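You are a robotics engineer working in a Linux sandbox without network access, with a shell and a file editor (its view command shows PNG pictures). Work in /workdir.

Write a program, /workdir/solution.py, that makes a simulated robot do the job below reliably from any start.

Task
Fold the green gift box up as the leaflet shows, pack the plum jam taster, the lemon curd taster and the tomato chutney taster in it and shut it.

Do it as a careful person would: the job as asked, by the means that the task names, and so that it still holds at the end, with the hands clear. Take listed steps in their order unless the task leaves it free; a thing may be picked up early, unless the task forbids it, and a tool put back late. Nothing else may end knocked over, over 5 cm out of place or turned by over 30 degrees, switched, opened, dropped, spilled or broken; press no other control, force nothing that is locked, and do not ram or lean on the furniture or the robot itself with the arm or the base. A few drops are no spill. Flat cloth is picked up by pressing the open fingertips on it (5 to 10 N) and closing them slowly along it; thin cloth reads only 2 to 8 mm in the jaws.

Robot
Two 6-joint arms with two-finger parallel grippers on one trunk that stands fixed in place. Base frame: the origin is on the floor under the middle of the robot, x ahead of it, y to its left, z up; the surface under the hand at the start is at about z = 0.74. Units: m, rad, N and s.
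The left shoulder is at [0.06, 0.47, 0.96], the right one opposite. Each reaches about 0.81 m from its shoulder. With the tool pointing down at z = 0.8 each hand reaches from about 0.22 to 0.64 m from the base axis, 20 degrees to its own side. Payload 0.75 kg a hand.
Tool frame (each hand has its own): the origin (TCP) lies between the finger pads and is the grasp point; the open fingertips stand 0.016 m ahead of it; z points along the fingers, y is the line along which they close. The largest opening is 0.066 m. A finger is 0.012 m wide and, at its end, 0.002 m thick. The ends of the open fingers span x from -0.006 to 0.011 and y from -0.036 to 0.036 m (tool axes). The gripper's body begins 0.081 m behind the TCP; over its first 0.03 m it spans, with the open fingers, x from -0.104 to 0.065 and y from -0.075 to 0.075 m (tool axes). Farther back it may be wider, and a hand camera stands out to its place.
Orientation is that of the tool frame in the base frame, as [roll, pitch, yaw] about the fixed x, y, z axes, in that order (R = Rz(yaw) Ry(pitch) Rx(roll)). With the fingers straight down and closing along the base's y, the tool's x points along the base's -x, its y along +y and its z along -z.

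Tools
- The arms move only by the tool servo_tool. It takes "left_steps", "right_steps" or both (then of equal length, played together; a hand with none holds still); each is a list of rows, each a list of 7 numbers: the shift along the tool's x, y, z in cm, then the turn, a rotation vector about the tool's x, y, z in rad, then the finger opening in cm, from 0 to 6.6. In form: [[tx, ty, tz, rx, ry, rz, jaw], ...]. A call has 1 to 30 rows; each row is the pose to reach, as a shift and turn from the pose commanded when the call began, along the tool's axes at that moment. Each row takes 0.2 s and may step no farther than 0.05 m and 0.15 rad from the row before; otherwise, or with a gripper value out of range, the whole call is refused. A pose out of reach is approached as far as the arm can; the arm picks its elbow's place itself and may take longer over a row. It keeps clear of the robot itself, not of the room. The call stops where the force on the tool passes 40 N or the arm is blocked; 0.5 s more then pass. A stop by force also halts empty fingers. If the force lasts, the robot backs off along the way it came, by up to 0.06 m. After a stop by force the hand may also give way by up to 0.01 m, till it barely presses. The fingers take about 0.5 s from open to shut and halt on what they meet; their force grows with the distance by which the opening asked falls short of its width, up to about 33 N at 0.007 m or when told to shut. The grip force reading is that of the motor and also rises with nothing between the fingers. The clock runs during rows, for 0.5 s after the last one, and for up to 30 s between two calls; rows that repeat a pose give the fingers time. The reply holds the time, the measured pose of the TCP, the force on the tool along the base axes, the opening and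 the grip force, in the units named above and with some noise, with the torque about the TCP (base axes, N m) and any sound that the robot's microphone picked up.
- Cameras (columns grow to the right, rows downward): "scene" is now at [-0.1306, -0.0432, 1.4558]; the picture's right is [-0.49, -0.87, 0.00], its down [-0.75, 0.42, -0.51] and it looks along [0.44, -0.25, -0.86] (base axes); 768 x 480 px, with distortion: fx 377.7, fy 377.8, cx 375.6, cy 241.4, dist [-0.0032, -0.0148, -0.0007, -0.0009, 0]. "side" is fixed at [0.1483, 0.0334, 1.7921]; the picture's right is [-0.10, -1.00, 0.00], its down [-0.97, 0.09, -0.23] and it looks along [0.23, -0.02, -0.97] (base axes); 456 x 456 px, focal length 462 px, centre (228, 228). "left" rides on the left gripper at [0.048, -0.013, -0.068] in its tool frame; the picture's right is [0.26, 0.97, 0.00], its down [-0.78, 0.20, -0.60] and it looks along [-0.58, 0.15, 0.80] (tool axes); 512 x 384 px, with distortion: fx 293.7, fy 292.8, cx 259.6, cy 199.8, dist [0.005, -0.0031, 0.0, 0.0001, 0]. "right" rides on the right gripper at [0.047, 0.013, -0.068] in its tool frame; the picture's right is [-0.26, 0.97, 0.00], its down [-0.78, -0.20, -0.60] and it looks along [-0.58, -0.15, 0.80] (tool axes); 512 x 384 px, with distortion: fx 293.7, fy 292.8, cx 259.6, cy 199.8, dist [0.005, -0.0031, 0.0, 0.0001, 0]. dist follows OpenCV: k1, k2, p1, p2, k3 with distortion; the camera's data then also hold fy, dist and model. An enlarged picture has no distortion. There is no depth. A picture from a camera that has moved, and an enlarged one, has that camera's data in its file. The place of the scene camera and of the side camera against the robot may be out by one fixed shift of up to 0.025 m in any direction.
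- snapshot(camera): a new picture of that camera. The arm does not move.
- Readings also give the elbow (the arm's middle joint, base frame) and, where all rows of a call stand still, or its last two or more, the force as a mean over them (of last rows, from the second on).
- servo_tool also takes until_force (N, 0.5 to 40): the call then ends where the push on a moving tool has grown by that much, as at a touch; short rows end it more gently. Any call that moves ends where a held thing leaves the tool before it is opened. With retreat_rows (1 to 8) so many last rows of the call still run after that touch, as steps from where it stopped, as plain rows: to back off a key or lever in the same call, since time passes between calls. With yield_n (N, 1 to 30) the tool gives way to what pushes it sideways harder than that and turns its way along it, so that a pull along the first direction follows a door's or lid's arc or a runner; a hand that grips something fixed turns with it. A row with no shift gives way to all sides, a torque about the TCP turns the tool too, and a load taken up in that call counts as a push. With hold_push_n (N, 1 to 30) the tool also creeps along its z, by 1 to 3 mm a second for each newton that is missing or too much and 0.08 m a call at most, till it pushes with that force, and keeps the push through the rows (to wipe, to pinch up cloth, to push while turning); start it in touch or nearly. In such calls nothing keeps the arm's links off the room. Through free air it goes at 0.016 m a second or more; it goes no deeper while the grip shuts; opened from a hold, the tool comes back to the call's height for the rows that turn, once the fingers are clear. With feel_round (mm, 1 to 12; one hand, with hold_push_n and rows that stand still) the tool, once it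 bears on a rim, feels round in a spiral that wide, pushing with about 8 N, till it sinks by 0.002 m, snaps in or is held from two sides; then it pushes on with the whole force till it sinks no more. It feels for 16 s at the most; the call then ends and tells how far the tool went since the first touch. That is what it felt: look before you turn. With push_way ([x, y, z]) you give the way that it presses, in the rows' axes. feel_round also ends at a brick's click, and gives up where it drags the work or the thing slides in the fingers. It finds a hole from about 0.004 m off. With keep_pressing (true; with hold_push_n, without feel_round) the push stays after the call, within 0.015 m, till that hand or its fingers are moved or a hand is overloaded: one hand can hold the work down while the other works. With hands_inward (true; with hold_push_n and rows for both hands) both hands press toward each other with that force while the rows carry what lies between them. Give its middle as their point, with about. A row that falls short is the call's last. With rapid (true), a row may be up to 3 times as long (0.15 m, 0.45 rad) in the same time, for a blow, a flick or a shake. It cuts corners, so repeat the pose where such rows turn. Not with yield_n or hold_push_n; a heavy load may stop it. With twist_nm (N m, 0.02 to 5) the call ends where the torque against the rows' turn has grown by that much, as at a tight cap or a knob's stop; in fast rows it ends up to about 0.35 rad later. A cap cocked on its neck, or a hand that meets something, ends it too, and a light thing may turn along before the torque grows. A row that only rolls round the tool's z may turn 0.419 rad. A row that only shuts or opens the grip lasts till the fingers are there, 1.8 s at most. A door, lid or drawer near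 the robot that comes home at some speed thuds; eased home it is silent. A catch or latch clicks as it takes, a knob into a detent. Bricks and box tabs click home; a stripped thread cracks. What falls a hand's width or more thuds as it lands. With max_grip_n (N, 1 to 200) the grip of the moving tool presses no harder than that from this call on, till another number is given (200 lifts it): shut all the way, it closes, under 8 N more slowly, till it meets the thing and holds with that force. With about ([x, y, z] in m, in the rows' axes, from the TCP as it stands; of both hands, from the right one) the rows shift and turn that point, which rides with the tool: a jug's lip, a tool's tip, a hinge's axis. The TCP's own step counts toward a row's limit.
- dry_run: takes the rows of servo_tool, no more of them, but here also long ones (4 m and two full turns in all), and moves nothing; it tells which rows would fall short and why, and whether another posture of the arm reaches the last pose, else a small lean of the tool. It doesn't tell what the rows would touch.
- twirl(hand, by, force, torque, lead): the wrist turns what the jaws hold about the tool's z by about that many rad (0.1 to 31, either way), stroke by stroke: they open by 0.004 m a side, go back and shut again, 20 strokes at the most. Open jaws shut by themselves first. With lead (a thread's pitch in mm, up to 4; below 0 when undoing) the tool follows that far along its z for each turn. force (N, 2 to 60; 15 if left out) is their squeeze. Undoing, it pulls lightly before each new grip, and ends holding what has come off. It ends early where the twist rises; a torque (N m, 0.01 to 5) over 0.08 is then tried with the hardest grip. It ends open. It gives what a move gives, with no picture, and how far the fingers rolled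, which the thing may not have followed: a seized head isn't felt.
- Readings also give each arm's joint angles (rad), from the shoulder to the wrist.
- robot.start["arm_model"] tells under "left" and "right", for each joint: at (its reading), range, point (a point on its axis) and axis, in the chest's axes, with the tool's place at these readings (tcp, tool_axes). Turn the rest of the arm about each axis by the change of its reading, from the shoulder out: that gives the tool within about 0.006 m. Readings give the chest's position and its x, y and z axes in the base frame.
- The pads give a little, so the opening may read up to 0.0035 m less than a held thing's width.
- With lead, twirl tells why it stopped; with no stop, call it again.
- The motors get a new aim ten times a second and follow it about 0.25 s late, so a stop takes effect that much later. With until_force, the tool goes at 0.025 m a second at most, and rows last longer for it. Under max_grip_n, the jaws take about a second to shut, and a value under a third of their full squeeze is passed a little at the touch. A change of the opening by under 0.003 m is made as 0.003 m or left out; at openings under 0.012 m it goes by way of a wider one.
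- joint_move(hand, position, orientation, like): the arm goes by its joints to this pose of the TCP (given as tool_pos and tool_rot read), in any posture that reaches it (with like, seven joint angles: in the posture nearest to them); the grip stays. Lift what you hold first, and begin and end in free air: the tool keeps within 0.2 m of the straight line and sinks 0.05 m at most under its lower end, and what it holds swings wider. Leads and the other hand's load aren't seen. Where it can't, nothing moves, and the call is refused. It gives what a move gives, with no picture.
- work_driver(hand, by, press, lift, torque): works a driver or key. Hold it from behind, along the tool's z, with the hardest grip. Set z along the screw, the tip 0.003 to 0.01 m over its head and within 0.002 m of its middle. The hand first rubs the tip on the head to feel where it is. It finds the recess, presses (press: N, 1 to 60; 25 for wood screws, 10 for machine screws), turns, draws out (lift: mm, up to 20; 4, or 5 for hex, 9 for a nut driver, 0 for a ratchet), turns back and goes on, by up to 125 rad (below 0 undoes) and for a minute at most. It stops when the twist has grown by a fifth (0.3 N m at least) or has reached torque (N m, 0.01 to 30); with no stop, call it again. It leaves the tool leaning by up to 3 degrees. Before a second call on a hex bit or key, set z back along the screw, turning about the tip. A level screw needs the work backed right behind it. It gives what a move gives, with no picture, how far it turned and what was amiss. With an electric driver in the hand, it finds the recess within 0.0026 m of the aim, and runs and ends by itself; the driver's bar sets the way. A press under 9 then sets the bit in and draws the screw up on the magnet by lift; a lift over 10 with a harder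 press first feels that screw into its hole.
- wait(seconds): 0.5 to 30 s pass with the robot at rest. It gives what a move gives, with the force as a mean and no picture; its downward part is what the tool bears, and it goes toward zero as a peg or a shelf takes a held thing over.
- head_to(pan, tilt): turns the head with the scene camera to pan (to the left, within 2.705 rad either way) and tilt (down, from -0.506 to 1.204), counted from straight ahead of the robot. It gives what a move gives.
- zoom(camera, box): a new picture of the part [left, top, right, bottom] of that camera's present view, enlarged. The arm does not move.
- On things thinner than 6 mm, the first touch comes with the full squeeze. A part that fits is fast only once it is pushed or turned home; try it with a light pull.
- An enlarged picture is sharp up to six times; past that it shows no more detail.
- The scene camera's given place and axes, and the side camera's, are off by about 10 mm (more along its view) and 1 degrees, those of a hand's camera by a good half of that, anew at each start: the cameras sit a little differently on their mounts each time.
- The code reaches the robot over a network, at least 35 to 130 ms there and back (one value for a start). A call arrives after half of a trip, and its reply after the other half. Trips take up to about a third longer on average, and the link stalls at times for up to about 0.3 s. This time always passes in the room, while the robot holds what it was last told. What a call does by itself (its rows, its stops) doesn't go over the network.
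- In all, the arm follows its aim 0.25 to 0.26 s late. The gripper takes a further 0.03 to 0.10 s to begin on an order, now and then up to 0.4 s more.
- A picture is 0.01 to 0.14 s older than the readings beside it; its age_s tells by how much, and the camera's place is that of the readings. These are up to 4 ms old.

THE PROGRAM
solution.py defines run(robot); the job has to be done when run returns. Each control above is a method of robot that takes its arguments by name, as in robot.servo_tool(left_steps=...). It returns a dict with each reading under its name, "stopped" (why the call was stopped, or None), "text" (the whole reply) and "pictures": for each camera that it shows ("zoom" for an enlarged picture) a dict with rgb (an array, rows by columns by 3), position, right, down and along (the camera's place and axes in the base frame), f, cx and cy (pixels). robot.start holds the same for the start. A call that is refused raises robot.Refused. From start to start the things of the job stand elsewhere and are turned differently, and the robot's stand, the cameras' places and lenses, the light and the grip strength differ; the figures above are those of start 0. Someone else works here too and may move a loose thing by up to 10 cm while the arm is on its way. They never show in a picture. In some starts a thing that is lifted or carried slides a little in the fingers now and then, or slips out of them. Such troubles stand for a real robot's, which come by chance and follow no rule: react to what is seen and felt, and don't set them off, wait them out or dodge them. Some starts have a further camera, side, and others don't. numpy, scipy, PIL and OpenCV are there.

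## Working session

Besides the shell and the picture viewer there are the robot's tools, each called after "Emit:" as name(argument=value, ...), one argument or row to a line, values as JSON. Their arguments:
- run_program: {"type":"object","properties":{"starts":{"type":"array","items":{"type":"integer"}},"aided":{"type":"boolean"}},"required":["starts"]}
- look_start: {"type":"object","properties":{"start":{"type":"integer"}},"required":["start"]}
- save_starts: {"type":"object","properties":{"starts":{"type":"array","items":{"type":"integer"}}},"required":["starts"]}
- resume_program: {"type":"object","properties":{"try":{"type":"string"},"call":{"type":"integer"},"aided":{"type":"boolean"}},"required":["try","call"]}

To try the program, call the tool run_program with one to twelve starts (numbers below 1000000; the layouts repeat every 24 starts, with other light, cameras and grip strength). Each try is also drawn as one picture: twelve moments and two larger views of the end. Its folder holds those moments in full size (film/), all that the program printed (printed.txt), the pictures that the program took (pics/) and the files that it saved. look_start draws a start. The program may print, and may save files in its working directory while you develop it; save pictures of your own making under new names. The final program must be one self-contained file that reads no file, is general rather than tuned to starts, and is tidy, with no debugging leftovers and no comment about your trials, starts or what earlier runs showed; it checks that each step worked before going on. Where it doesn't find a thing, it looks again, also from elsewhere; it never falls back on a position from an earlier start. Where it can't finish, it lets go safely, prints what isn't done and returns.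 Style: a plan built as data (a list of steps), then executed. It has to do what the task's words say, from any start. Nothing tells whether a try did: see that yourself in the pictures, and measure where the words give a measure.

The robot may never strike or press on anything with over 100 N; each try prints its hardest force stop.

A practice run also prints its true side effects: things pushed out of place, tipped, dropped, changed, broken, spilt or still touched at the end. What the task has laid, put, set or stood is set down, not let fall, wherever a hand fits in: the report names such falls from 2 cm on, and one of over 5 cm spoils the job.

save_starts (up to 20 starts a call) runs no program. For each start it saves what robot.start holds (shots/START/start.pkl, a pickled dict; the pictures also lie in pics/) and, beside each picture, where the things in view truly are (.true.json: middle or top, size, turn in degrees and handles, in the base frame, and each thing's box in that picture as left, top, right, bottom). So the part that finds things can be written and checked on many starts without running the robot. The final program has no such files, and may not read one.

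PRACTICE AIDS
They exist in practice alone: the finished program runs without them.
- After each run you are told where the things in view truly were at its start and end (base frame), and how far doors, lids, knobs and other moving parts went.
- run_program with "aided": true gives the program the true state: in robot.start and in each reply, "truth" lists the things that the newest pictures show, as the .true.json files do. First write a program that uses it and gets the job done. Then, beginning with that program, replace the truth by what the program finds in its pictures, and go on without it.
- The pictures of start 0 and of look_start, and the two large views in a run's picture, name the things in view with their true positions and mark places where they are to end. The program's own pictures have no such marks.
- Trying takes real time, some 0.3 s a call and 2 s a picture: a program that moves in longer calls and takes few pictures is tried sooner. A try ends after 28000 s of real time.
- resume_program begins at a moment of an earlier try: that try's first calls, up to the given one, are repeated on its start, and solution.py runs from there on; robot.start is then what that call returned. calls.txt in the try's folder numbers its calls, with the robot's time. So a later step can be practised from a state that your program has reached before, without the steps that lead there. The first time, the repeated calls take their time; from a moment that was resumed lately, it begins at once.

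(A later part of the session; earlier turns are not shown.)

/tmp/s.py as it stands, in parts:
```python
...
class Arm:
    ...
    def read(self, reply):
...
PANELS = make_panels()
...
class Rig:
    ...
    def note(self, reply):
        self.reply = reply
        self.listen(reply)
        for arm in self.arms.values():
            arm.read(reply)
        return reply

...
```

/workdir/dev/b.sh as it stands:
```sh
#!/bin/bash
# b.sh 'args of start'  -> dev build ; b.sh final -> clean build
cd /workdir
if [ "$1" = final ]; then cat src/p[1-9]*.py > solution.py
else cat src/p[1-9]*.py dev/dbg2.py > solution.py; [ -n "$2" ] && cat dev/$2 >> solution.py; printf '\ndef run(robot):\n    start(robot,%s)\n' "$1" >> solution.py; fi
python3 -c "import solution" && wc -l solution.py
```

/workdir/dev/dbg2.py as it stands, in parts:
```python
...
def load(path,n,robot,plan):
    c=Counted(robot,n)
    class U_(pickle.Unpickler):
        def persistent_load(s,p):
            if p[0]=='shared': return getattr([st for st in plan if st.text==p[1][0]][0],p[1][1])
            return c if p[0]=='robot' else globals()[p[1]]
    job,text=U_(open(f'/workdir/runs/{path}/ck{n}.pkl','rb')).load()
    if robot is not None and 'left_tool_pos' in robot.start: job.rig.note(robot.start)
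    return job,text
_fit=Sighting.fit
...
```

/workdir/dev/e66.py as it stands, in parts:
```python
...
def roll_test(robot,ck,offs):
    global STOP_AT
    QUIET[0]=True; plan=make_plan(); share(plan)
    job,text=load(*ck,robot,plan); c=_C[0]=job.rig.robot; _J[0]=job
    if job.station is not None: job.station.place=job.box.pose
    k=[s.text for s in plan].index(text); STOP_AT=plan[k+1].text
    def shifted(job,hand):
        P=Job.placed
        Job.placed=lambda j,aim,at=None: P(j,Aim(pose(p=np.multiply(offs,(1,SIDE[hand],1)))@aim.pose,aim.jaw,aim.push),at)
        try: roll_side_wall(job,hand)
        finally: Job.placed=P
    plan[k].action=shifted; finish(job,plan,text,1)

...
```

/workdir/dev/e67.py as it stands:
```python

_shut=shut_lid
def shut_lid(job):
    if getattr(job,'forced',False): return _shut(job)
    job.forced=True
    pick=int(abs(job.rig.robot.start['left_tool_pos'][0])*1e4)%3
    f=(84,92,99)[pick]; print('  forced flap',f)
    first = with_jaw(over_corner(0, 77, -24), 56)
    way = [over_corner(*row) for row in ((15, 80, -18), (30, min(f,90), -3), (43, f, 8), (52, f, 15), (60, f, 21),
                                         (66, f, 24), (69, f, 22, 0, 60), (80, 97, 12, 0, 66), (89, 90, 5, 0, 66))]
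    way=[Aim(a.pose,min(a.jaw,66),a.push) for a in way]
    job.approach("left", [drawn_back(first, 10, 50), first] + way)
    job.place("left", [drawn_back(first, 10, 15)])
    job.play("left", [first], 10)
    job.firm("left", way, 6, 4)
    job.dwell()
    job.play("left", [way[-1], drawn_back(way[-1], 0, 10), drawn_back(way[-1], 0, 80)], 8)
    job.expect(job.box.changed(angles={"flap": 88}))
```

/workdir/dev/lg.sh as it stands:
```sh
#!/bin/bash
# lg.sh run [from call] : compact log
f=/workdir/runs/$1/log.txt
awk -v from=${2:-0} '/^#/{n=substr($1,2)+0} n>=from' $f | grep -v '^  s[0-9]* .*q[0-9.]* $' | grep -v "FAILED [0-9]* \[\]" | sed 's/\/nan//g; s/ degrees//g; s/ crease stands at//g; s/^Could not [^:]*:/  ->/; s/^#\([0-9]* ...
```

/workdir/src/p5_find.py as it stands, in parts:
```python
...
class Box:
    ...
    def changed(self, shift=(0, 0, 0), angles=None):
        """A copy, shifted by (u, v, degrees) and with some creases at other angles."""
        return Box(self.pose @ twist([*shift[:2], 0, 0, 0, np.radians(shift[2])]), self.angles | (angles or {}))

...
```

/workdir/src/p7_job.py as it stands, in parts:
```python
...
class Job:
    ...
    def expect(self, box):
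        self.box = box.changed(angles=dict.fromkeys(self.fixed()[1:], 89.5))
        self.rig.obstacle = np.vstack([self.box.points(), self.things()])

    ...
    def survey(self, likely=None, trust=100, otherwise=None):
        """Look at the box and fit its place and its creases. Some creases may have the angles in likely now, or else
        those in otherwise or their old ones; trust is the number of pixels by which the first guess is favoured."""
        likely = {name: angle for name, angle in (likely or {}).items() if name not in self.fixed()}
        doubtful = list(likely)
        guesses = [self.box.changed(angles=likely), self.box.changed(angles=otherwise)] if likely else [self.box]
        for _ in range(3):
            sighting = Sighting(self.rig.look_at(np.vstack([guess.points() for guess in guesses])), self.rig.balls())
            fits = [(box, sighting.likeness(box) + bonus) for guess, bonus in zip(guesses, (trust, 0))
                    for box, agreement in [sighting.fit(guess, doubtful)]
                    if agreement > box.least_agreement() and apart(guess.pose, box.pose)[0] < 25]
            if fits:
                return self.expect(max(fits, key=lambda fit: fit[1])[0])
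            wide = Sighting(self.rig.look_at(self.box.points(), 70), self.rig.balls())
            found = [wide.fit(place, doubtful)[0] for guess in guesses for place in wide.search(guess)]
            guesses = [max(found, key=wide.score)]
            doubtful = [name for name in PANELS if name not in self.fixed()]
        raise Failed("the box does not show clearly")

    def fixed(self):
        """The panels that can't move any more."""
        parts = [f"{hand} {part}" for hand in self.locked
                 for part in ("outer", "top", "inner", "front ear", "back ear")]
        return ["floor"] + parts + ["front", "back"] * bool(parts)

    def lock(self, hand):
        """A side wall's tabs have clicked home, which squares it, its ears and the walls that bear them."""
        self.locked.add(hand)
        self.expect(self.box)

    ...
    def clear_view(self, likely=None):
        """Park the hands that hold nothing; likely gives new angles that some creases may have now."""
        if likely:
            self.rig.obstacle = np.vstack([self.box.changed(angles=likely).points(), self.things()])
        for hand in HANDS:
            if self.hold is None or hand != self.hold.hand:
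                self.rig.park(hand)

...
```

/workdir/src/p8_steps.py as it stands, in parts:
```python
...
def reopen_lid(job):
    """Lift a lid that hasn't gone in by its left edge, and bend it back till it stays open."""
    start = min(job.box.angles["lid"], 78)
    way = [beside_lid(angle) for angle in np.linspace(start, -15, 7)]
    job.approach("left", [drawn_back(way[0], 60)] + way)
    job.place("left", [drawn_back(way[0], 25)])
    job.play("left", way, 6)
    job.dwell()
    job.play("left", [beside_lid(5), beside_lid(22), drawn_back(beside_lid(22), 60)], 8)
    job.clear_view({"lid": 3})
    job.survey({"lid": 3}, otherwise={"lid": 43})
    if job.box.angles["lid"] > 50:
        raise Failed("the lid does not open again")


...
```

View /tmp/m.png

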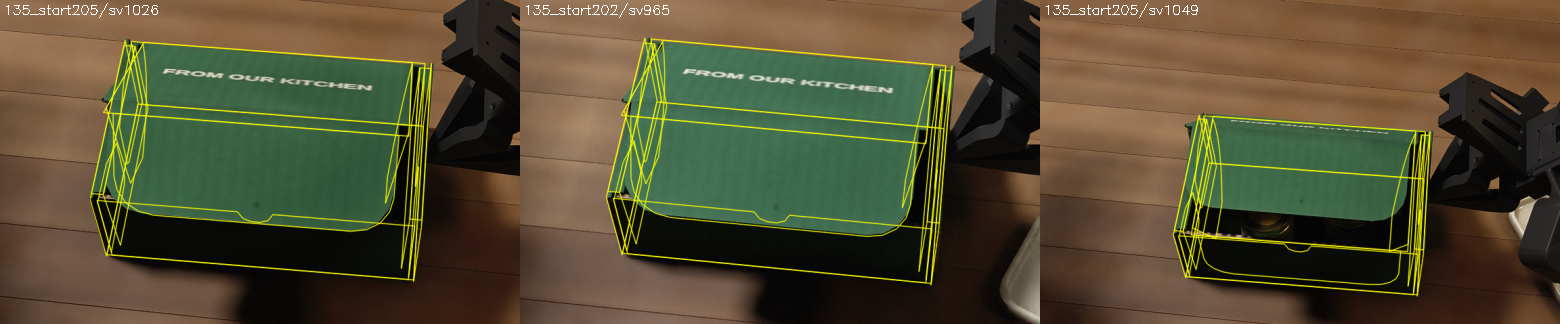

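```bash
cd /workdir; python3 - <<'EOF'
def sub(f,a,b):
    s=open(f).read(); assert s.count(a)==1,(f,a,s.count(a)); open(f,'w').write(s.replace(a,b))
sub('src/p7_job.py','(likely or {}).items() if name not in self.fixed()}','(likely or {}).items() if name not in self.settled()}')
sub('src/p7_job.py','doubtful = [name for name in PANELS if name not in self.fixed()]','doubtful = [name for name in PANELS if name not in self.settled()]')
sub('src/p7_job.py','''    def lock(self, hand):
''','''    def settled(self):
        """The panels whose angles aren't sought in pictures: the fixed ones, and the wings once the box hides them."""
        return self.fixed() + (["left wing", "right wing"] if self.box.angles["lid"] > 30 else [])

    def lock(self, hand):
''')
sub('src/p8_steps.py','''    job.clear_view({"lid": 3})
    job.survey({"lid": 3}, otherwise={"lid": 43})
''','''    job.expect(job.box.changed(angles={"lid": 43, "flap": 65}))  # where it rests if it has slipped off the fingers
    job.clear_view({"lid": 3})
    job.survey({"lid": 3})
''')
EOF
ls runs/135_start205/ck9*.pkl runs/135_start205/ck10*.pkl; dev/b.sh 'resume=[("135_start205",984)]' e67.py
```

```text
runs/135_start205/ck1030.pkl
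runs/135_start205/ck1053.pkl
runs/135_start205/ck1068.pkl
runs/135_start205/ck1079.pkl
runs/135_start205/ck1092.pkl
runs/135_start205/ck903.pkl
runs/135_start205/ck934.pkl
runs/135_start205/ck984.pkl
2391 solution.py
```

Emit:
resume_program(
  try="135_start205",
  call=984,
  aided=true,
)

```text
start 205: the program crashed; ended at 1464 s after 0 calls; force stops 0; side effects: gift front is still touched; picture: runs/136_start205/film.png
truly, at the start (base frame, m): green gift box middle [0.348, 0.19, 0.741], turned -106.0 degrees; plum jam taster middle [0.263, -0.189, 0.764], turned -61.0 degrees; green gift box inside top [0.352, 0.189, 0.743], turned -106.0 degrees; lemon curd taster middle [0.318, -0.158, 0.764], turned -61.0 degrees; tomato chutney taster middle [0.372, -0.127, 0.764], turned -61.0 degrees; taster tray middle [0.318, -0.158, 0.746], turned -61.0 degrees; green gift box back wall middle [0.434, 0.165, 0.741], turned to -0.0 degrees (shut 90.0, open 0.0); green gift box left outer wall middle [0.384, 0.311, 0.741], turned to -0.0 degrees (shut 90.0, open 0.0); green gift box left back ear middle [0.465, 0.276, 0.741], turned to 0.0 degrees (shut 90.0, open 0.0); green gift box front wall middle [0.263, 0.215, 0.741], turned to 0.0 degrees (shut 90.0, open 0.0); green gift box left wall top middle [0.394, 0.345, 0.741], turned to 0.0 degrees (shut 90.0, open 0.0); green gift box left front ear middle [0.297, 0.325, 0.741], turned to -0.0 degrees (shut 90.0, open 0.0); green gift box right inner wall middle [0.293, 0.001, 0.741], turned to 0.0 degrees (shut 90.0, open 0.0); green gift box left inner wall middle [0.404, 0.379, 0.741], turned to 0.0 degrees (shut 90.0, open 0.0); green gift box lid middle [0.517, 0.14, 0.741], turned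 to -0.0 degrees (shut 90.0, open 0.0); green gift box left lid wing middle [0.548, 0.242, 0.741], turned to 0.0 degrees (shut 90.0, open 0.0)
truly, at the end (base frame, m): green gift box middle [0.344, 0.099, 0.741], turned -89.0 degrees; plum jam taster middle [0.374, 0.099, 0.762], turned 69.0 degrees; green gift box inside top [0.348, 0.099, 0.743], turned -89.0 degrees; lemon curd taster middle [0.331, 0.129, 0.762], turned -89.0 degrees; tomato chutney taster middle [0.342, 0.066, 0.762], turned -71.0 degrees; green gift box left front ear middle [0.311, 0.188, 0.773], turned to 89.5 degrees (shut 90.0, open 0.0); green gift box front wall middle [0.288, 0.098, 0.774], turned to 90.3 degrees (shut 90.0, open 0.0); green gift box left wall top middle [0.343, 0.189, 0.807], turned to 82.2 degrees (shut 90.0, open 0.0); green gift box left inner wall middle [0.343, 0.185, 0.775], turned to 97.1 degrees (shut 90.0, open 0.0); green gift box left outer wall middle [0.343, 0.192, 0.774], turned to 89.6 degrees (shut 90.0, open 0.0); green gift box left back ear middle [0.374, 0.189, 0.772], turned to 89.5 degrees (shut 90.0, open 0.0); green gift box left lid wing middle [0.372, 0.179, 0.861], turned to 95.8 degrees (shut 90.0, open 0.0); green gift box back wall middle [0.4, 0.1, 0.774], turned to 90.8 degrees (shut 90.0, open 0.0); green gift box lid middle [0.397, 0.1, 0.861], turned to 1.6 degrees (shut 90.0, open 0.0); green gift box right front ear middle [0.314, 0.008, 0.773], turned to 89.5 degrees (shut 90.0, open 0.0); green gift box tuck flap middle [0.366, 0.099, 0.921], turned to 77.2 degrees (shut 90.0, open 0.0)
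truly, parts that move: green gift box back wall turns from 90 (shut) to 0 (open) degrees: -0 at the start, -0 to 132.4 on the way, 90.8 at the end; green gift box left outer wall turns from 90 (shut) to 0 (open) degrees: -0 at the start, -0 to 90.4 on the way, 89.6 at the end; green gift box left back ear turns from 90 (shut) to 0 (open) degrees: 0 at the start, -2.4 to 145.2 on the way, 89.5 at the end; green gift box front wall turns from 90 (shut) to 0 (open) degrees: 0 at the start, 0 to 146.5 on the way, 90.3 at the end; green gift box left wall top turns from 90 (shut) to 0 (open) degrees: 0 at the start, 0 to 99.7 on the way, 82.2 at the end; green gift box left front ear turns from 90 (shut) to 0 (open) degrees: -0 at the start, -27.9 to 157.4 on the way, 89.5 at the end; green gift box right inner wall turns from 90 (shut) to 0 (open) degrees: 0 at the start, -0.1 to 108 on the way, 85.7 at the end; green gift box left inner wall turns from 90 (shut) to 0 (open) degrees: 0 at the start, 0 to 109.7 on the way, 97.1 at the end
Traceback (most recent call last):
  File "solution.py", line 2391, in run
    start(robot,resume=[("135_start205",984)])
    ~~~~~^^^^^^^^^^^^^^^^^^^^^^^^^^^^^^^^^^^^^
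  File "solution.py", line 2341, in start
    try: undone=execute(job,plan,attempts)
                ~~~~~~~^^^^^^^^^^^^^^^^^^^
  File "solution.py", line 2207, in execute
    plan[index].perform(job)
    ~~~~~~~~~~~~~~~~~~~^^^^^
  File "solution.py", line 2312, in _perform2
    try: _perform(step,job)
         ~~~~~~~~^^^^^^^^^^
  File "solution.py", line 2117, in perform
    self.station.bring(job)
    ~~~~~~~~~~~~~~~~~~^^^^^
  File "solution.py", line 1579, in bring
    distance, turn = apart(job.box.pose, self.place)
                     ~~~~~^^^^^^^^^^^^^^^^^^^^^^^^^^
  File "solution.py", line 77, in apart
    return norm(A[:3, 3] - B[:3, 3]), norm(rotvec(A[:3, :3].T @ B[:3, :3]))
                           ~^^^^^^^
TypeError: 'NoneType' object is not subscriptable
```

```bash
cd /workdir; dev/b.sh final; d=$(ls -d runs/136_*); echo $d; dev/lg.sh ${d#runs/}
```

```text
2221 solution.py
runs/136_start205
#984 -
#984 shut lid
```

```bash
cd /workdir; python3 - <<'EOF'
f='dev/dbg2.py'; s=open(f).read()
a="    if robot is not None and 'left_tool_pos' in robot.start: job.rig.note(robot.start)\n"
assert s.count(a)==1
open(f,'w').write(s.replace(a,a+"    if job.station is not None: job.station.place=job.box.pose\n"))
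EOF
dev/b.sh 'resume=[("135_start205",984)]' e67.py
```

```text
2392 solution.py
```

Emit:
resume_program(
  try="135_start205",
  call=984,
  aided=true,
)

```text
start 205: the program ran to its end; ended at 1650 s after 106 calls; force stops 0; side effects: none; picture: runs/137_start205/film.png
truly, at the start (base frame, m): green gift box middle [0.348, 0.19, 0.741], turned -106.0 degrees; plum jam taster middle [0.263, -0.189, 0.764], turned -61.0 degrees; green gift box inside top [0.352, 0.189, 0.743], turned -106.0 degrees; lemon curd taster middle [0.318, -0.158, 0.764], turned -61.0 degrees; tomato chutney taster middle [0.372, -0.127, 0.764], turned -61.0 degrees; taster tray middle [0.318, -0.158, 0.746], turned -61.0 degrees; green gift box back wall middle [0.434, 0.165, 0.741], turned to -0.0 degrees (shut 90.0, open 0.0); green gift box left outer wall middle [0.384, 0.311, 0.741], turned to -0.0 degrees (shut 90.0, open 0.0); green gift box left back ear middle [0.465, 0.276, 0.741], turned to 0.0 degrees (shut 90.0, open 0.0); green gift box front wall middle [0.263, 0.215, 0.741], turned to 0.0 degrees (shut 90.0, open 0.0); green gift box left wall top middle [0.394, 0.345, 0.741], turned to 0.0 degrees (shut 90.0, open 0.0); green gift box left front ear middle [0.297, 0.325, 0.741], turned to -0.0 degrees (shut 90.0, open 0.0); green gift box right inner wall middle [0.293, 0.001, 0.741], turned to 0.0 degrees (shut 90.0, open 0.0); green gift box left inner wall middle [0.404, 0.379, 0.741], turned to 0.0 degrees (shut 90.0, open 0.0); green gift box lid middle [0.517, 0.14, 0.741], turned to -0.0 degrees (shut 90.0, open 0.0); green gift box left lid wing middle [0.548, 0.242, 0.741], turned to 0.0 degrees (shut 90.0, open 0.0)
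truly, at the end (base frame, m): green gift box middle [0.343, 0.096, 0.741], turned -90.0 degrees; plum jam taster middle [0.374, 0.096, 0.762], turned 68.0 degrees; green gift box inside top [0.347, 0.096, 0.743], turned -90.0 degrees; lemon curd taster middle [0.331, 0.127, 0.762], turned -90.0 degrees; tomato chutney taster middle [0.34, 0.064, 0.762], turned -72.0 degrees; green gift box left wall top middle [0.343, 0.186, 0.807], turned to 82.3 degrees (shut 90.0, open 0.0); green gift box left outer wall middle [0.343, 0.19, 0.774], turned to 89.6 degrees (shut 90.0, open 0.0); green gift box left front ear middle [0.312, 0.186, 0.773], turned to 89.5 degrees (shut 90.0, open 0.0); green gift box left inner wall middle [0.343, 0.182, 0.775], turned to 97.0 degrees (shut 90.0, open 0.0); green gift box left lid wing middle [0.345, 0.176, 0.782], turned to 95.8 degrees (shut 90.0, open 0.0)
truly, parts that move: green gift box back wall turns from 90 (shut) to 0 (open) degrees: -0 at the start, -0 to 91.2 on the way, 90.5 at the end; green gift box left outer wall turns from 90 (shut) to 0 (open) degrees: -0 at the start, -0 to 89.8 on the way, 89.6 at the end; green gift box left back ear turns from 90 (shut) to 0 (open) degrees: 0 at the start, 0 to 0 on the way, 0 at the end; green gift box front wall turns from 90 (shut) to 0 (open) degrees: 0 at the start, 0 to 91.2 on the way, 89.9 at the end; green gift box left wall top turns from 90 (shut) to 0 (open) degrees: 0 at the start, 0 to 82.3 on the way, 82.3 at the end; green gift box left front ear turns from 90 (shut) to 0 (open) degrees: -0 at the start, -0 to 89.5 on the way, 89.5 at the end; green gift box right inner wall turns from 90 (shut) to 0 (open) degrees: 0 at the start, 0 to 85.7 on the way, 85.7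 at the end; green gift box left inner wall turns from 90 (shut) to 0 (open) degrees: 0 at the start, 0 to 97.1 on the way, 97 at the end
DONE 1090 1649.7
```

```bash
cd /workdir; dev/b.sh final; d=$(ls -d runs/137_*); echo $d; dev/lg.sh ${d#runs/}
```

```text
2221 solution.py
runs/137_start205
#984 -
#984 shut lid
  forced flap 92
  s1033 err[3 1]-0 q0.17 tf=88/64 l=60/53
  -> lid 60.
  s1037 err[3 2]0 q0.23 l=59
#1037 shut lid (try 2)
  s1040 err[1 2]0 q0.28 tf=88/64
  s1043 err[1 2]-0 q0.32 tf=88/64
  s1050 err[4 1]0 q0.39 l=45/43
  s1076 err[1 1]-0 q0.52 l=87/84
#1076 press lid home
```

```bash
cd /workdir; dev/b.sh final; awk 'length>120' solution.py; grep -n -i -E "truth|open\(|pickle|workdir|forced" solution.py; grep -n "print(" solution.py; python3 -m pyflakes solution.py 2>&1 | head; cp solution.py old/final_run138.py; cp -r src old/src_run138; diff old/final_run134.py solution.py
```

```text
2221 solution.py
2210:            print(f"Could not {plan[index].text}: {trouble}.")
2215:                print(f"Could not recover: {further}.")
2221:    print("Not done: " + "; ".join(step.text for step in undone) if undone else "The box is packed and shut.")
python3.13: No module named pyflakes
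1289c1289
<         likely = {name: angle for name, angle in (likely or {}).items() if name not in self.fixed()}
---
>         likely = {name: angle for name, angle in (likely or {}).items() if name not in self.settled()}
1302c1302
<             doubtful = [name for name in PANELS if name not in self.fixed()]
---
>             doubtful = [name for name in PANELS if name not in self.settled()]
1310a1311,1314
>     def settled(self):
>         """The panels whose angles aren't sought in pictures: the fixed ones, and the wings once the box hides them."""
>         return self.fixed() + (["left wing", "right wing"] if self.box.angles["lid"] > 30 else [])
> 
1933a1938
>     job.expect(job.box.changed(angles={"lid": 43, "flap": 65}))  # where it rests if it has slipped off the fingers
1935c1940
<     job.survey({"lid": 3}, otherwise={"lid": 43})
---
>     job.survey({"lid": 3})
```

Emit:
run_program(
  starts=[240,243,245,247,249,251,254,255,257,258,260,263],
)

```text
start 240: the program ran to its end; ended at 1558 s after 1011 calls; force stops 0; side effects: none; picture: runs/138_start240/film.png
truly, at the start (base frame, m): green gift box middle [0.322, 0.047, 0.741], turned -105.0 degrees; plum jam taster middle [0.404, -0.336, 0.764], turned 13.0 degrees; green gift box inside top [0.326, 0.046, 0.743], turned -105.0 degrees; lemon curd taster middle [0.39, -0.274, 0.764], turned 13.0 degrees; tomato chutney taster middle [0.376, -0.213, 0.764], turned 13.0 degrees; green gift box back wall middle [0.408, 0.024, 0.741], turned to -0.0 degrees (shut 90.0, open 0.0); taster tray middle [0.39, -0.274, 0.746], turned 13.0 degrees; green gift box right back ear middle [0.377, -0.087, 0.741], turned to 0.0 degrees (shut 90.0, open 0.0); green gift box right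 outer wall middle [0.29, -0.075, 0.741], turned to -0.0 degrees (shut 90.0, open 0.0); green gift box front wall middle [0.236, 0.069, 0.741], turned to 0.0 degrees (shut 90.0, open 0.0); green gift box lid middle [0.493, 0.002, 0.741], turned to -0.0 degrees (shut 90.0, open 0.0); green gift box right wall top middle [0.281, -0.11, 0.741], turned to 0.0 degrees (shut 90.0, open 0.0); green gift box left back ear middle [0.436, 0.136, 0.741], turned to 0.0 degrees (shut 90.0, open 0.0); green gift box left outer wall middle [0.354, 0.169, 0.741], turned to -0.0 degrees (shut 90.0, open 0.0); green gift box right front ear middle [0.208, -0.042, 0.741], turned to -0.0 degrees (shut 90.0, open 0.0); green gift box right lid wing middle [0.466, -0.1, 0.741], turned to 0.0 degrees (shut 90.0, open 0.0)
truly, at the end (base frame, m): green gift box middle [0.348, 0.101, 0.741], turned -90.0 degrees; plum jam taster middle [0.376, 0.102, 0.762], turned 75.0 degrees; green gift box inside top [0.352, 0.101, 0.743], turned -90.0 degrees; lemon curd taster middle [0.334, 0.132, 0.762], turned 63.0 degrees; tomato chutney taster middle [0.341, 0.068, 0.762], turned 8.0 degrees; taster tray middle [0.39, -0.274, 0.746], turned 13.0 degrees; green gift box left wall top middle [0.348, 0.191, 0.807], turned to 87.9 degrees (shut 90.0, open 0.0); green gift box left outer wall middle [0.348, 0.195, 0.774], turned to 89.6 degrees (shut 90.0, open 0.0); green gift box left front ear middle [0.316, 0.191, 0.773], turned to 89.9 degrees (shut 90.0, open 0.0); green gift box left inner wall middle [0.348, 0.187, 0.775], turned to 91.5 degrees (shut 90.0, open 0.0); green gift box left lid wing middle [0.349, 0.179, 0.781], turned to 98.8 degrees (shut 90.0, open 0.0); green gift box left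 back ear middle [0.379, 0.191, 0.772], turned to 90.0 degrees (shut 90.0, open 0.0)
truly, parts that move: green gift box back wall turns from 90 (shut) to 0 (open) degrees: -0 at the start, -0 to 133.2 on the way, 91.1 at the end; green gift box right back ear turns from 90 (shut) to 0 (open) degrees: 0 at the start, 0 to 147.7 on the way, 89.5 at the end; green gift box right outer wall turns from 90 (shut) to 0 (open) degrees: -0 at the start, -0 to 90.5 on the way, 89.6 at the end; green gift box front wall turns from 90 (shut) to 0 (open) degrees: 0 at the start, 0 to 146.2 on the way, 89.3 at the end; green gift box lid turns from 90 (shut) to 0 (open) degrees: -0 at the start, -2.6 to 90.4 on the way, 90.4 at the end; green gift box right wall top turns from 90 (shut) to 0 (open) degrees: 0 at the start, 0 to 98.7 on the way, 93.5 at the end; green gift box left back ear turns from 90 (shut) to 0 (open) degrees: 0 at the start, -2.2 to 158.4 on the way, 90 at the end; green gift box left outer wall turns from 90 (shut) to 0 (open) degrees: -0 at the start, -0 to 90.5 on the way, 89.6 at the end
The box is packed and shut.

start 243: the program ran to its end; ended at 1552 s after 961 calls; force stops 0; side effects: none; picture: runs/138_start243/film.png
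truly, at the start (base frame, m): green gift box middle [0.287, 0.039, 0.741], turned -79.0 degrees; plum jam taster middle [0.383, -0.381, 0.764], turned -17.0 degrees; green gift box inside top [0.291, 0.039, 0.743], turned -79.0 degrees; lemon curd taster middle [0.401, -0.321, 0.764], turned -17.0 degrees; tomato chutney taster middle [0.419, -0.261, 0.764], turned -17.0 degrees; taster tray middle [0.401, -0.321, 0.746], turned -17.0 degrees; green gift box back wall middle [0.375, 0.055, 0.741], turned to -0.0 degrees (shut 90.0, open 0.0); green gift box right back ear middle [0.395, -0.058, 0.741], turned to 0.0 degrees (shut 90.0, open 0.0); green gift box right outer wall middle [0.311, -0.085, 0.741], turned to -0.0 degrees (shut 90.0, open 0.0); green gift box lid middle [0.46, 0.072, 0.741], turned to -0.0 degrees (shut 90.0, open 0.0); green gift box right lid wing middle [0.48, -0.032, 0.741], turned to 0.0 degrees (shut 90.0, open 0.0); green gift box right wall top middle [0.317, -0.12, 0.741], turned to 0.0 degrees (shut 90.0, open 0.0); green gift box left back ear middle [0.351, 0.168, 0.741], turned to 0.0 degrees (shut 90.0, open 0.0); green gift box front wall middle [0.2, 0.022, 0.741], turned to 0.0 degrees (shut 90.0, open 0.0); green gift box right front ear middle [0.223, -0.091, 0.741], turned to -0.0 degrees (shut 90.0, open 0.0); green gift box right inner wall middle [0.324, -0.155, 0.741], turned to 0.0 degrees (shut 90.0, open 0.0)
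truly, at the end (base frame, m): green gift box middle [0.339, 0.098, 0.741], turned -91.0 degrees; plum jam taster middle [0.369, 0.099, 0.762], turned -21.0 degrees; green gift box inside top [0.343, 0.098, 0.743], turned -91.0 degrees; lemon curd taster middle [0.328, 0.128, 0.762], turned -21.0 degrees; tomato chutney taster middle [0.332, 0.066, 0.762], turned -5.0 degrees; taster tray middle [0.401, -0.321, 0.746], turned -17.0 degrees; green gift box left wall top middle [0.341, 0.189, 0.806], turned to 91.5 degrees (shut 90.0, open 0.0); green gift box left outer wall middle [0.341, 0.192, 0.774], turned to 89.6 degrees (shut 90.0, open 0.0); green gift box left front ear middle [0.309, 0.189, 0.773], turned to 89.7 degrees (shut 90.0, open 0.0); green gift box left inner wall middle [0.341, 0.185, 0.774], turned to 87.9 degrees (shut 90.0, open 0.0); green gift box left lid wing middle [0.342, 0.177, 0.781], turned to 98.4 degrees (shut 90.0, open 0.0); green gift box left back ear middle [0.372, 0.188, 0.772], turned to 89.5 degrees (shut 90.0, open 0.0)
truly, parts that move: green gift box back wall turns from 90 (shut) to 0 (open) degrees: -0 at the start, -0 to 131.3 on the way, 91 at the end; green gift box right back ear turns from 90 (shut) to 0 (open) degrees: 0 at the start, 0 to 148.9 on the way, 89.5 at the end; green gift box right outer wall turns from 90 (shut) to 0 (open) degrees: -0 at the start, -0 to 90.4 on the way, 89.6 at the end; green gift box lid turns from 90 (shut) to 0 (open) degrees: -0 at the start, -2.4 to 90.6 on the way, 90.6 at the end; green gift box right lid wing turns from 90 (shut) to 0 (open) degrees: 0 at the start, -1.8 to 167.1 on the way, 99.4 at the end; green gift box right wall top turns from 90 (shut) to 0 (open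) degrees: 0 at the start, 0 to 99.4 on the way, 93.6 at the end; green gift box left back ear turns from 90 (shut) to 0 (open) degrees: 0 at the start, -1.9 to 153.4 on the way, 89.5 at the end; green gift box front wall turns from 90 (shut) to 0 (open) degrees: 0 at the start, 0 to 149.2 on the way, 89.4 at the end
Could not pack the tomato chutney: the tomato chutney is not under the hand.
The box is packed and shut.

start 245: the program ran to its end; ended at 1576 s after 1000 calls; force stops 0; side effects: none; picture: runs/138_start245/film.png
truly, at the start (base frame, m): green gift box middle [0.329, 0.187, 0.741], turned -66.0 degrees; plum jam taster middle [0.514, -0.2, 0.764], turned 92.0 degrees; green gift box inside top [0.333, 0.188, 0.743], turned -66.0 degrees; lemon curd taster middle [0.451, -0.202, 0.764], turned 92.0 degrees; tomato chutney taster middle [0.388, -0.204, 0.764], turned 92.0 degrees; green gift box right outer wall middle [0.381, 0.072, 0.741], turned to -0.0 degrees (shut 90.0, open 0.0); green gift box right front ear middle [0.296, 0.046, 0.741], turned to -0.0 degrees (shut 90.0, open 0.0); green gift box right wall top middle [0.396, 0.039, 0.741], turned to 0.0 degrees (shut 90.0, open 0.0); green gift box front wall middle [0.248, 0.15, 0.741], turned to 0.0 degrees (shut 90.0, open 0.0); taster tray middle [0.451, -0.202, 0.746], turned 92.0 degrees; green gift box right back ear middle [0.456, 0.118, 0.741], turned to 0.0 degrees (shut 90.0, open 0.0); green gift box right inner wall middle [0.41, 0.007, 0.741], turned to 0.0 degrees (shut 90.0, open 0.0); green gift box back wall middle [0.41, 0.223, 0.741], turned to -0.0 degrees (shut 90.0, open 0.0); green gift box right lid wing middle [0.534, 0.163,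 0.741], turned to 0.0 degrees (shut 90.0, open 0.0); green gift box left front ear middle [0.202, 0.256, 0.741], turned to -0.0 degrees (shut 90.0, open 0.0); green gift box left outer wall middle [0.277, 0.302, 0.741], turned to -0.0 degrees (shut 90.0, open 0.0)
truly, at the end (base frame, m): green gift box middle [0.35, 0.099, 0.741], turned -88.0 degrees; plum jam taster middle [0.382, 0.105, 0.762], turned 96.0 degrees; green gift box inside top [0.354, 0.099, 0.743], turned -88.0 degrees; lemon curd taster middle [0.336, 0.128, 0.762], turned 91.0 degrees; tomato chutney taster middle [0.354, 0.067, 0.762], turned 92.0 degrees; green gift box left wall top middle [0.348, 0.189, 0.807], turned to 84.3 degrees (shut 90.0, open 0.0); green gift box left outer wall middle [0.347, 0.192, 0.774], turned to 89.6 degrees (shut 90.0, open 0.0); green gift box left front ear middle [0.316, 0.188, 0.773], turned to 89.7 degrees (shut 90.0, open 0.0); green gift box left inner wall middle [0.348, 0.185, 0.775], turned to 95.0 degrees (shut 90.0, open 0.0); green gift box left lid wing middle [0.349, 0.178, 0.782], turned to 96.7 degrees (shut 90.0, open 0.0); green gift box left back ear middle [0.378, 0.19, 0.772], turned to 89.5 degrees (shut 90.0, open 0.0)
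truly, parts that move: green gift box right outer wall turns from 90 (shut) to 0 (open) degrees: -0 at the start, -0 to 90.4 on the way, 89.6 at the end; green gift box right front ear turns from 90 (shut) to 0 (open) degrees: -0 at the start, -27.8 to 158.5 on the way, 89.5 at the end; green gift box right wall top turns from 90 (shut) to 0 (open) degrees: 0 at the start, 0 to 98.5 on the way, 93.5 at the end; green gift box front wall turns from 90 (shut) to 0 (open) degrees: 0 at the start, 0 to 146.5 on the way, 89.3 at the end; green gift box right back ear turns from 90 (shut) to 0 (open) degrees: 0 at the start, 0 to 145.4 on the way, 89.5 at the end; green gift box right inner wall turns from 90 (shut) to 0 (open) degrees: 0 at the start, 0 to 110 on the way, 85.9 at the end; green gift box back wall turns from 90 (shut) to 0 (open) degrees: -0 at the start, -0 to 132.1 on the way, 91 at the end; green gift box right lid wing turns from 90 (shut) to 0 (open) degrees: 0 at the start, -0.3 to 167.8 on the way, 99.3 at the end
The box is packed and shut.

start 247: the program ran to its end; ended at 1489 s after 993 calls; force stops 0; side effects: none; picture: runs/138_start247/film.png
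truly, at the start (base frame, m): green gift box middle [0.297, 0.111, 0.741], turned -80.0 degrees; plum jam taster middle [0.414, -0.169, 0.764], turned 160.0 degrees; green gift box inside top [0.301, 0.112, 0.743], turned -80.0 degrees; lemon curd taster middle [0.393, -0.228, 0.764], turned 160.0 degrees; tomato chutney taster middle [0.371, -0.287, 0.764], turned 160.0 degrees; green gift box right outer wall middle [0.319, -0.013, 0.741], turned to -0.0 degrees (shut 90.0, open 0.0); green gift box right front ear middle [0.231, -0.017, 0.741], turned to -0.0 degrees (shut 90.0, open 0.0); green gift box front wall middle [0.21, 0.096, 0.741], turned to 0.0 degrees (shut 90.0, open 0.0); green gift box right wall top middle [0.326, -0.048, 0.741], turned to 0.0 degrees (shut 90.0, open 0.0); taster tray middle [0.393, -0.228, 0.746], turned 160.0 degrees; green gift box right back ear middle [0.404, 0.014, 0.741], turned to 0.0 degrees (shut 90.0, open 0.0); green gift box back wall middle [0.385, 0.127, 0.741], turned to -0.0 degrees (shut 90.0, open 0.0); green gift box right inner wall middle [0.332, -0.083, 0.741], turned to 0.0 degrees (shut 90.0, open 0.0); green gift box left front ear middle [0.19, 0.209, 0.741], turned to -0.0 degrees (shut 90.0, open 0.0); green gift box left outer wall middle [0.275, 0.235, 0.741], turned to -0.0 degrees (shut 90.0, open 0.0); green gift box right lid wing middle [0.49, 0.038, 0.741], turned to 0.0 degrees (shut 90.0, open 0.0)
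truly, at the end (base frame, m): green gift box middle [0.339, 0.098, 0.741], turned -91.0 degrees; plum jam taster middle [0.367, 0.1, 0.762], turned -158.0 degrees; green gift box inside top [0.343, 0.098, 0.743], turned -91.0 degrees; lemon curd taster middle [0.327, 0.131, 0.762], turned -156.0 degrees; tomato chutney taster middle [0.33, 0.069, 0.762], turned 163.0 degrees; green gift box left wall top middle [0.339, 0.189, 0.807], turned to 88.4 degrees (shut 90.0, open 0.0); green gift box left outer wall middle [0.34, 0.192, 0.774], turned to 89.6 degrees (shut 90.0, open 0.0); green gift box left front ear middle [0.308, 0.189, 0.773], turned to 89.8 degrees (shut 90.0, open 0.0); green gift box left inner wall middle [0.339, 0.185, 0.775], turned to 90.9 degrees (shut 90.0, open 0.0); taster tray middle [0.393, -0.228, 0.746], turned 160.0 degrees; green gift box left lid wing middle [0.34, 0.177, 0.781], turned to 97.3 degrees (shut 90.0, open 0.0); green gift box left back ear middle [0.37, 0.188, 0.772], turned to 89.7 degrees (shut 90.0, open 0.0)
truly, parts that move: green gift box right outer wall turns from 90 (shut) to 0 (open) degrees: -0 at the start, -0 to 90.4 on the way, 89.6 at the end; green gift box right front ear turns from 90 (shut) to 0 (open) degrees: -0 at the start, -30.4 to 162.1 on the way, 89.7 at the end; green gift box front wall turns from 90 (shut) to 0 (open) degrees: 0 at the start, 0 to 147.7 on the way, 89.5 at the end; green gift box right wall top turns from 90 (shut) to 0 (open) degrees: 0 at the start, 0 to 99.7 on the way, 80.7 at the end; green gift box right back ear turns from 90 (shut) to 0 (open) degrees: 0 at the start, 0 to 146.8 on the way, 89.5 at the end; green gift box back wall turns from 90 (shut) to 0 (open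) degrees: -0 at the start, -0 to 133.4 on the way, 90.9 at the end; green gift box right inner wall turns from 90 (shut) to 0 (open) degrees: 0 at the start, -0.1 to 108.7 on the way, 98.6 at the end; green gift box left front ear turns from 90 (shut) to 0 (open) degrees: -0 at the start, -30.8 to 158.4 on the way, 89.8 at the end
The box is packed and shut.

start 249: the program ran to its end; ended at 1492 s after 924 calls; force stops 0; side effects: none; picture: runs/138_start249/film.png
truly, at the start (base frame, m): green gift box middle [0.268, 0.207, 0.741], turned -104.0 degrees; plum jam taster middle [0.335, -0.226, 0.764], turned -89.0 degrees; green gift box inside top [0.272, 0.206, 0.743], turned -104.0 degrees; lemon curd taster middle [0.398, -0.225, 0.764], turned -89.0 degrees; tomato chutney taster middle [0.461, -0.224, 0.764], turned -89.0 degrees; green gift box lid middle [0.439, 0.165, 0.741], turned to -0.0 degrees (shut 90.0, open 0.0); green gift box back wall middle [0.355, 0.186, 0.741], turned to -0.0 degrees (shut 90.0, open 0.0); green gift box right lid wing middle [0.414, 0.062, 0.741], turned to 0.0 degrees (shut 90.0, open 0.0); green gift box right back ear middle [0.326, 0.075, 0.741], turned to 0.0 degrees (shut 90.0, open 0.0); taster tray middle [0.398, -0.225, 0.746], turned -89.0 degrees; green gift box tuck flap middle [0.521, 0.145, 0.741], turned to -0.0 degrees (shut 90.0, open 0.0); green gift box left lid wing middle [0.465, 0.268, 0.741], turned to 0.0 degrees (shut 90.0, open 0.0); green gift box left back ear middle [0.381, 0.298, 0.741], turned to 0.0 degrees (shut 90.0, open 0.0); green gift box right outer wall middle [0.238, 0.085, 0.741], turned to -0.0 degrees (shut 90.0, open 0.0); green gift box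 right wall top middle [0.229, 0.05, 0.741], turned to 0.0 degrees (shut 90.0, open 0.0); green gift box right inner wall middle [0.221, 0.016, 0.741], turned to 0.0 degrees (shut 90.0, open 0.0)
truly, at the end (base frame, m): green gift box middle [0.336, 0.101, 0.741], turned -89.0 degrees; plum jam taster middle [0.367, 0.105, 0.762], turned -105.0 degrees; green gift box inside top [0.34, 0.101, 0.743], turned -89.0 degrees; lemon curd taster middle [0.319, 0.133, 0.762], turned -93.0 degrees; tomato chutney taster middle [0.334, 0.069, 0.762], turned -82.0 degrees; green gift box left wall top middle [0.335, 0.191, 0.806], turned to 91.2 degrees (shut 90.0, open 0.0); green gift box left outer wall middle [0.335, 0.194, 0.774], turned to 89.6 degrees (shut 90.0, open 0.0); green gift box left front ear middle [0.304, 0.191, 0.773], turned to 89.5 degrees (shut 90.0, open 0.0); green gift box left inner wall middle [0.335, 0.187, 0.774], turned to 88.1 degrees (shut 90.0, open 0.0); green gift box left back ear middle [0.366, 0.191, 0.772], turned to 89.5 degrees (shut 90.0, open 0.0); green gift box left lid wing middle [0.336, 0.179, 0.781], turned to 98.6 degrees (shut 90.0, open 0.0); taster tray middle [0.398, -0.225, 0.746], turned -89.0 degrees
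truly, parts that move: green gift box lid turns from 90 (shut) to 0 (open) degrees: -0 at the start, -2.2 to 90.5 on the way, 90.4 at the end; green gift box back wall turns from 90 (shut) to 0 (open) degrees: -0 at the start, -0 to 131.4 on the way, 91 at the end; green gift box right lid wing turns from 90 (shut) to 0 (open) degrees: 0 at the start, -1.2 to 167 on the way, 99.4 at the end; green gift box right back ear turns from 90 (shut) to 0 (open) degrees: 0 at the start, 0 to 148.5 on the way, 89.5 at the end; green gift box tuck flap turns from 90 (shut) to 0 (open) degrees: -0 at the start, -0 to 134.2 on the way, 89.2 at the end; green gift box left lid wing turns from 90 (shut) to 0 (open) degrees: 0 at the start, -0.1 to 165.7 on the way, 98.6 at the end; green gift box left back ear turns from 90 (shut) to 0 (open) degrees: 0 at the start, -1.4 to 148.2 on the way, 89.5 at the end; green gift box right outer wall turns from 90 (shut) to 0 (open) degrees: -0 at the start, -0 to 90.8 on the way, 89.6 at the end
The box is packed and shut.

start 251: the program ran to its end; ended at 1690 s after 1059 calls; force stops 0; side effects: none; picture: runs/138_start251/film.png
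truly, at the start (base frame, m): green gift box middle [0.306, 0.1, 0.741], turned -57.0 degrees; plum jam taster middle [0.467, -0.242, 0.764], turned 82.0 degrees; green gift box inside top [0.31, 0.102, 0.743], turned -57.0 degrees; lemon curd taster middle [0.405, -0.233, 0.764], turned 82.0 degrees; tomato chutney taster middle [0.342, -0.225, 0.764], turned 82.0 degrees; green gift box back wall middle [0.381, 0.148, 0.741], turned to -0.0 degrees (shut 90.0, open 0.0); green gift box right outer wall middle [0.375, -0.006, 0.741], turned to -0.0 degrees (shut 90.0, open 0.0); green gift box right back ear middle [0.442, 0.05, 0.741], turned to 0.0 degrees (shut 90.0, open 0.0); green gift box front wall middle [0.232, 0.052, 0.741], turned to 0.0 degrees (shut 90.0, open 0.0); green gift box right wall top middle [0.394, -0.036, 0.741], turned to 0.0 degrees (shut 90.0, open 0.0); green gift box right front ear middle [0.295, -0.044, 0.741], turned to -0.0 degrees (shut 90.0, open 0.0); taster tray middle [0.405, -0.233, 0.746], turned 82.0 degrees; green gift box right inner wall middle [0.413, -0.066, 0.741], turned to 0.0 degrees (shut 90.0, open 0.0); green gift box lid middle [0.455, 0.195, 0.741], turned to -0.0 degrees (shut 90.0, open 0.0); green gift box left outer wall middle [0.238, 0.206, 0.741], turned to -0.0 degrees (shut 90.0, open 0.0); green gift box right lid wing middle [0.512, 0.106, 0.741], turned to 0.0 degrees (shut 90.0, open 0.0)
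truly, at the end (base frame, m): green gift box middle [0.345, 0.095, 0.741], turned -91.0 degrees; plum jam taster middle [0.369, 0.094, 0.762], turned 82.0 degrees; green gift box inside top [0.349, 0.095, 0.743], turned -91.0 degrees; lemon curd taster middle [0.332, 0.127, 0.762], turned 77.0 degrees; tomato chutney taster middle [0.332, 0.062, 0.762], turned 72.0 degrees; green gift box left wall top middle [0.346, 0.185, 0.806], turned to 91.4 degrees (shut 90.0, open 0.0); taster tray middle [0.405, -0.233, 0.746], turned 82.0 degrees; green gift box left outer wall middle [0.346, 0.188, 0.774], turned to 89.6 degrees (shut 90.0, open 0.0); green gift box left front ear middle [0.314, 0.185, 0.773], turned to 89.8 degrees (shut 90.0, open 0.0); green gift box left inner wall middle [0.346, 0.181, 0.774], turned to 88.0 degrees (shut 90.0, open 0.0); green gift box left lid wing middle [0.347, 0.174, 0.781], turned to 96.7 degrees (shut 90.0, open 0.0); green gift box left back ear middle [0.377, 0.184, 0.772], turned to 89.5 degrees (shut 90.0, open 0.0)
truly, parts that move: green gift box back wall turns from 90 (shut) to 0 (open) degrees: -0 at the start, -0 to 132.9 on the way, 91.1 at the end; green gift box right outer wall turns from 90 (shut) to 0 (open) degrees: -0 at the start, -0 to 90.4 on the way, 89.6 at the end; green gift box right back ear turns from 90 (shut) to 0 (open) degrees: 0 at the start, 0 to 144.9 on the way, 89.5 at the end; green gift box front wall turns from 90 (shut) to 0 (open) degrees: 0 at the start, 0 to 146 on the way, 89.3 at the end; green gift box right wall top turns from 90 (shut) to 0 (open) degrees: 0 at the start, -0.1 to 99.1 on the way, 93.5 at the end; green gift box right front ear turns from 90 (shut) to 0 (open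) degrees: -0 at the start, -26.5 to 156.6 on the way, 89.5 at the end; green gift box right inner wall turns from 90 (shut) to 0 (open) degrees: 0 at the start, -0.2 to 109.4 on the way, 85.9 at the end; green gift box lid turns from 90 (shut) to 0 (open) degrees: -0 at the start, -2.1 to 90.6 on the way, 90.5 at the end
The box is packed and shut.

start 254: the program ran to its end; ended at 1642 s after 1075 calls; force stops 0; side effects: none; picture: runs/138_start254/film.png
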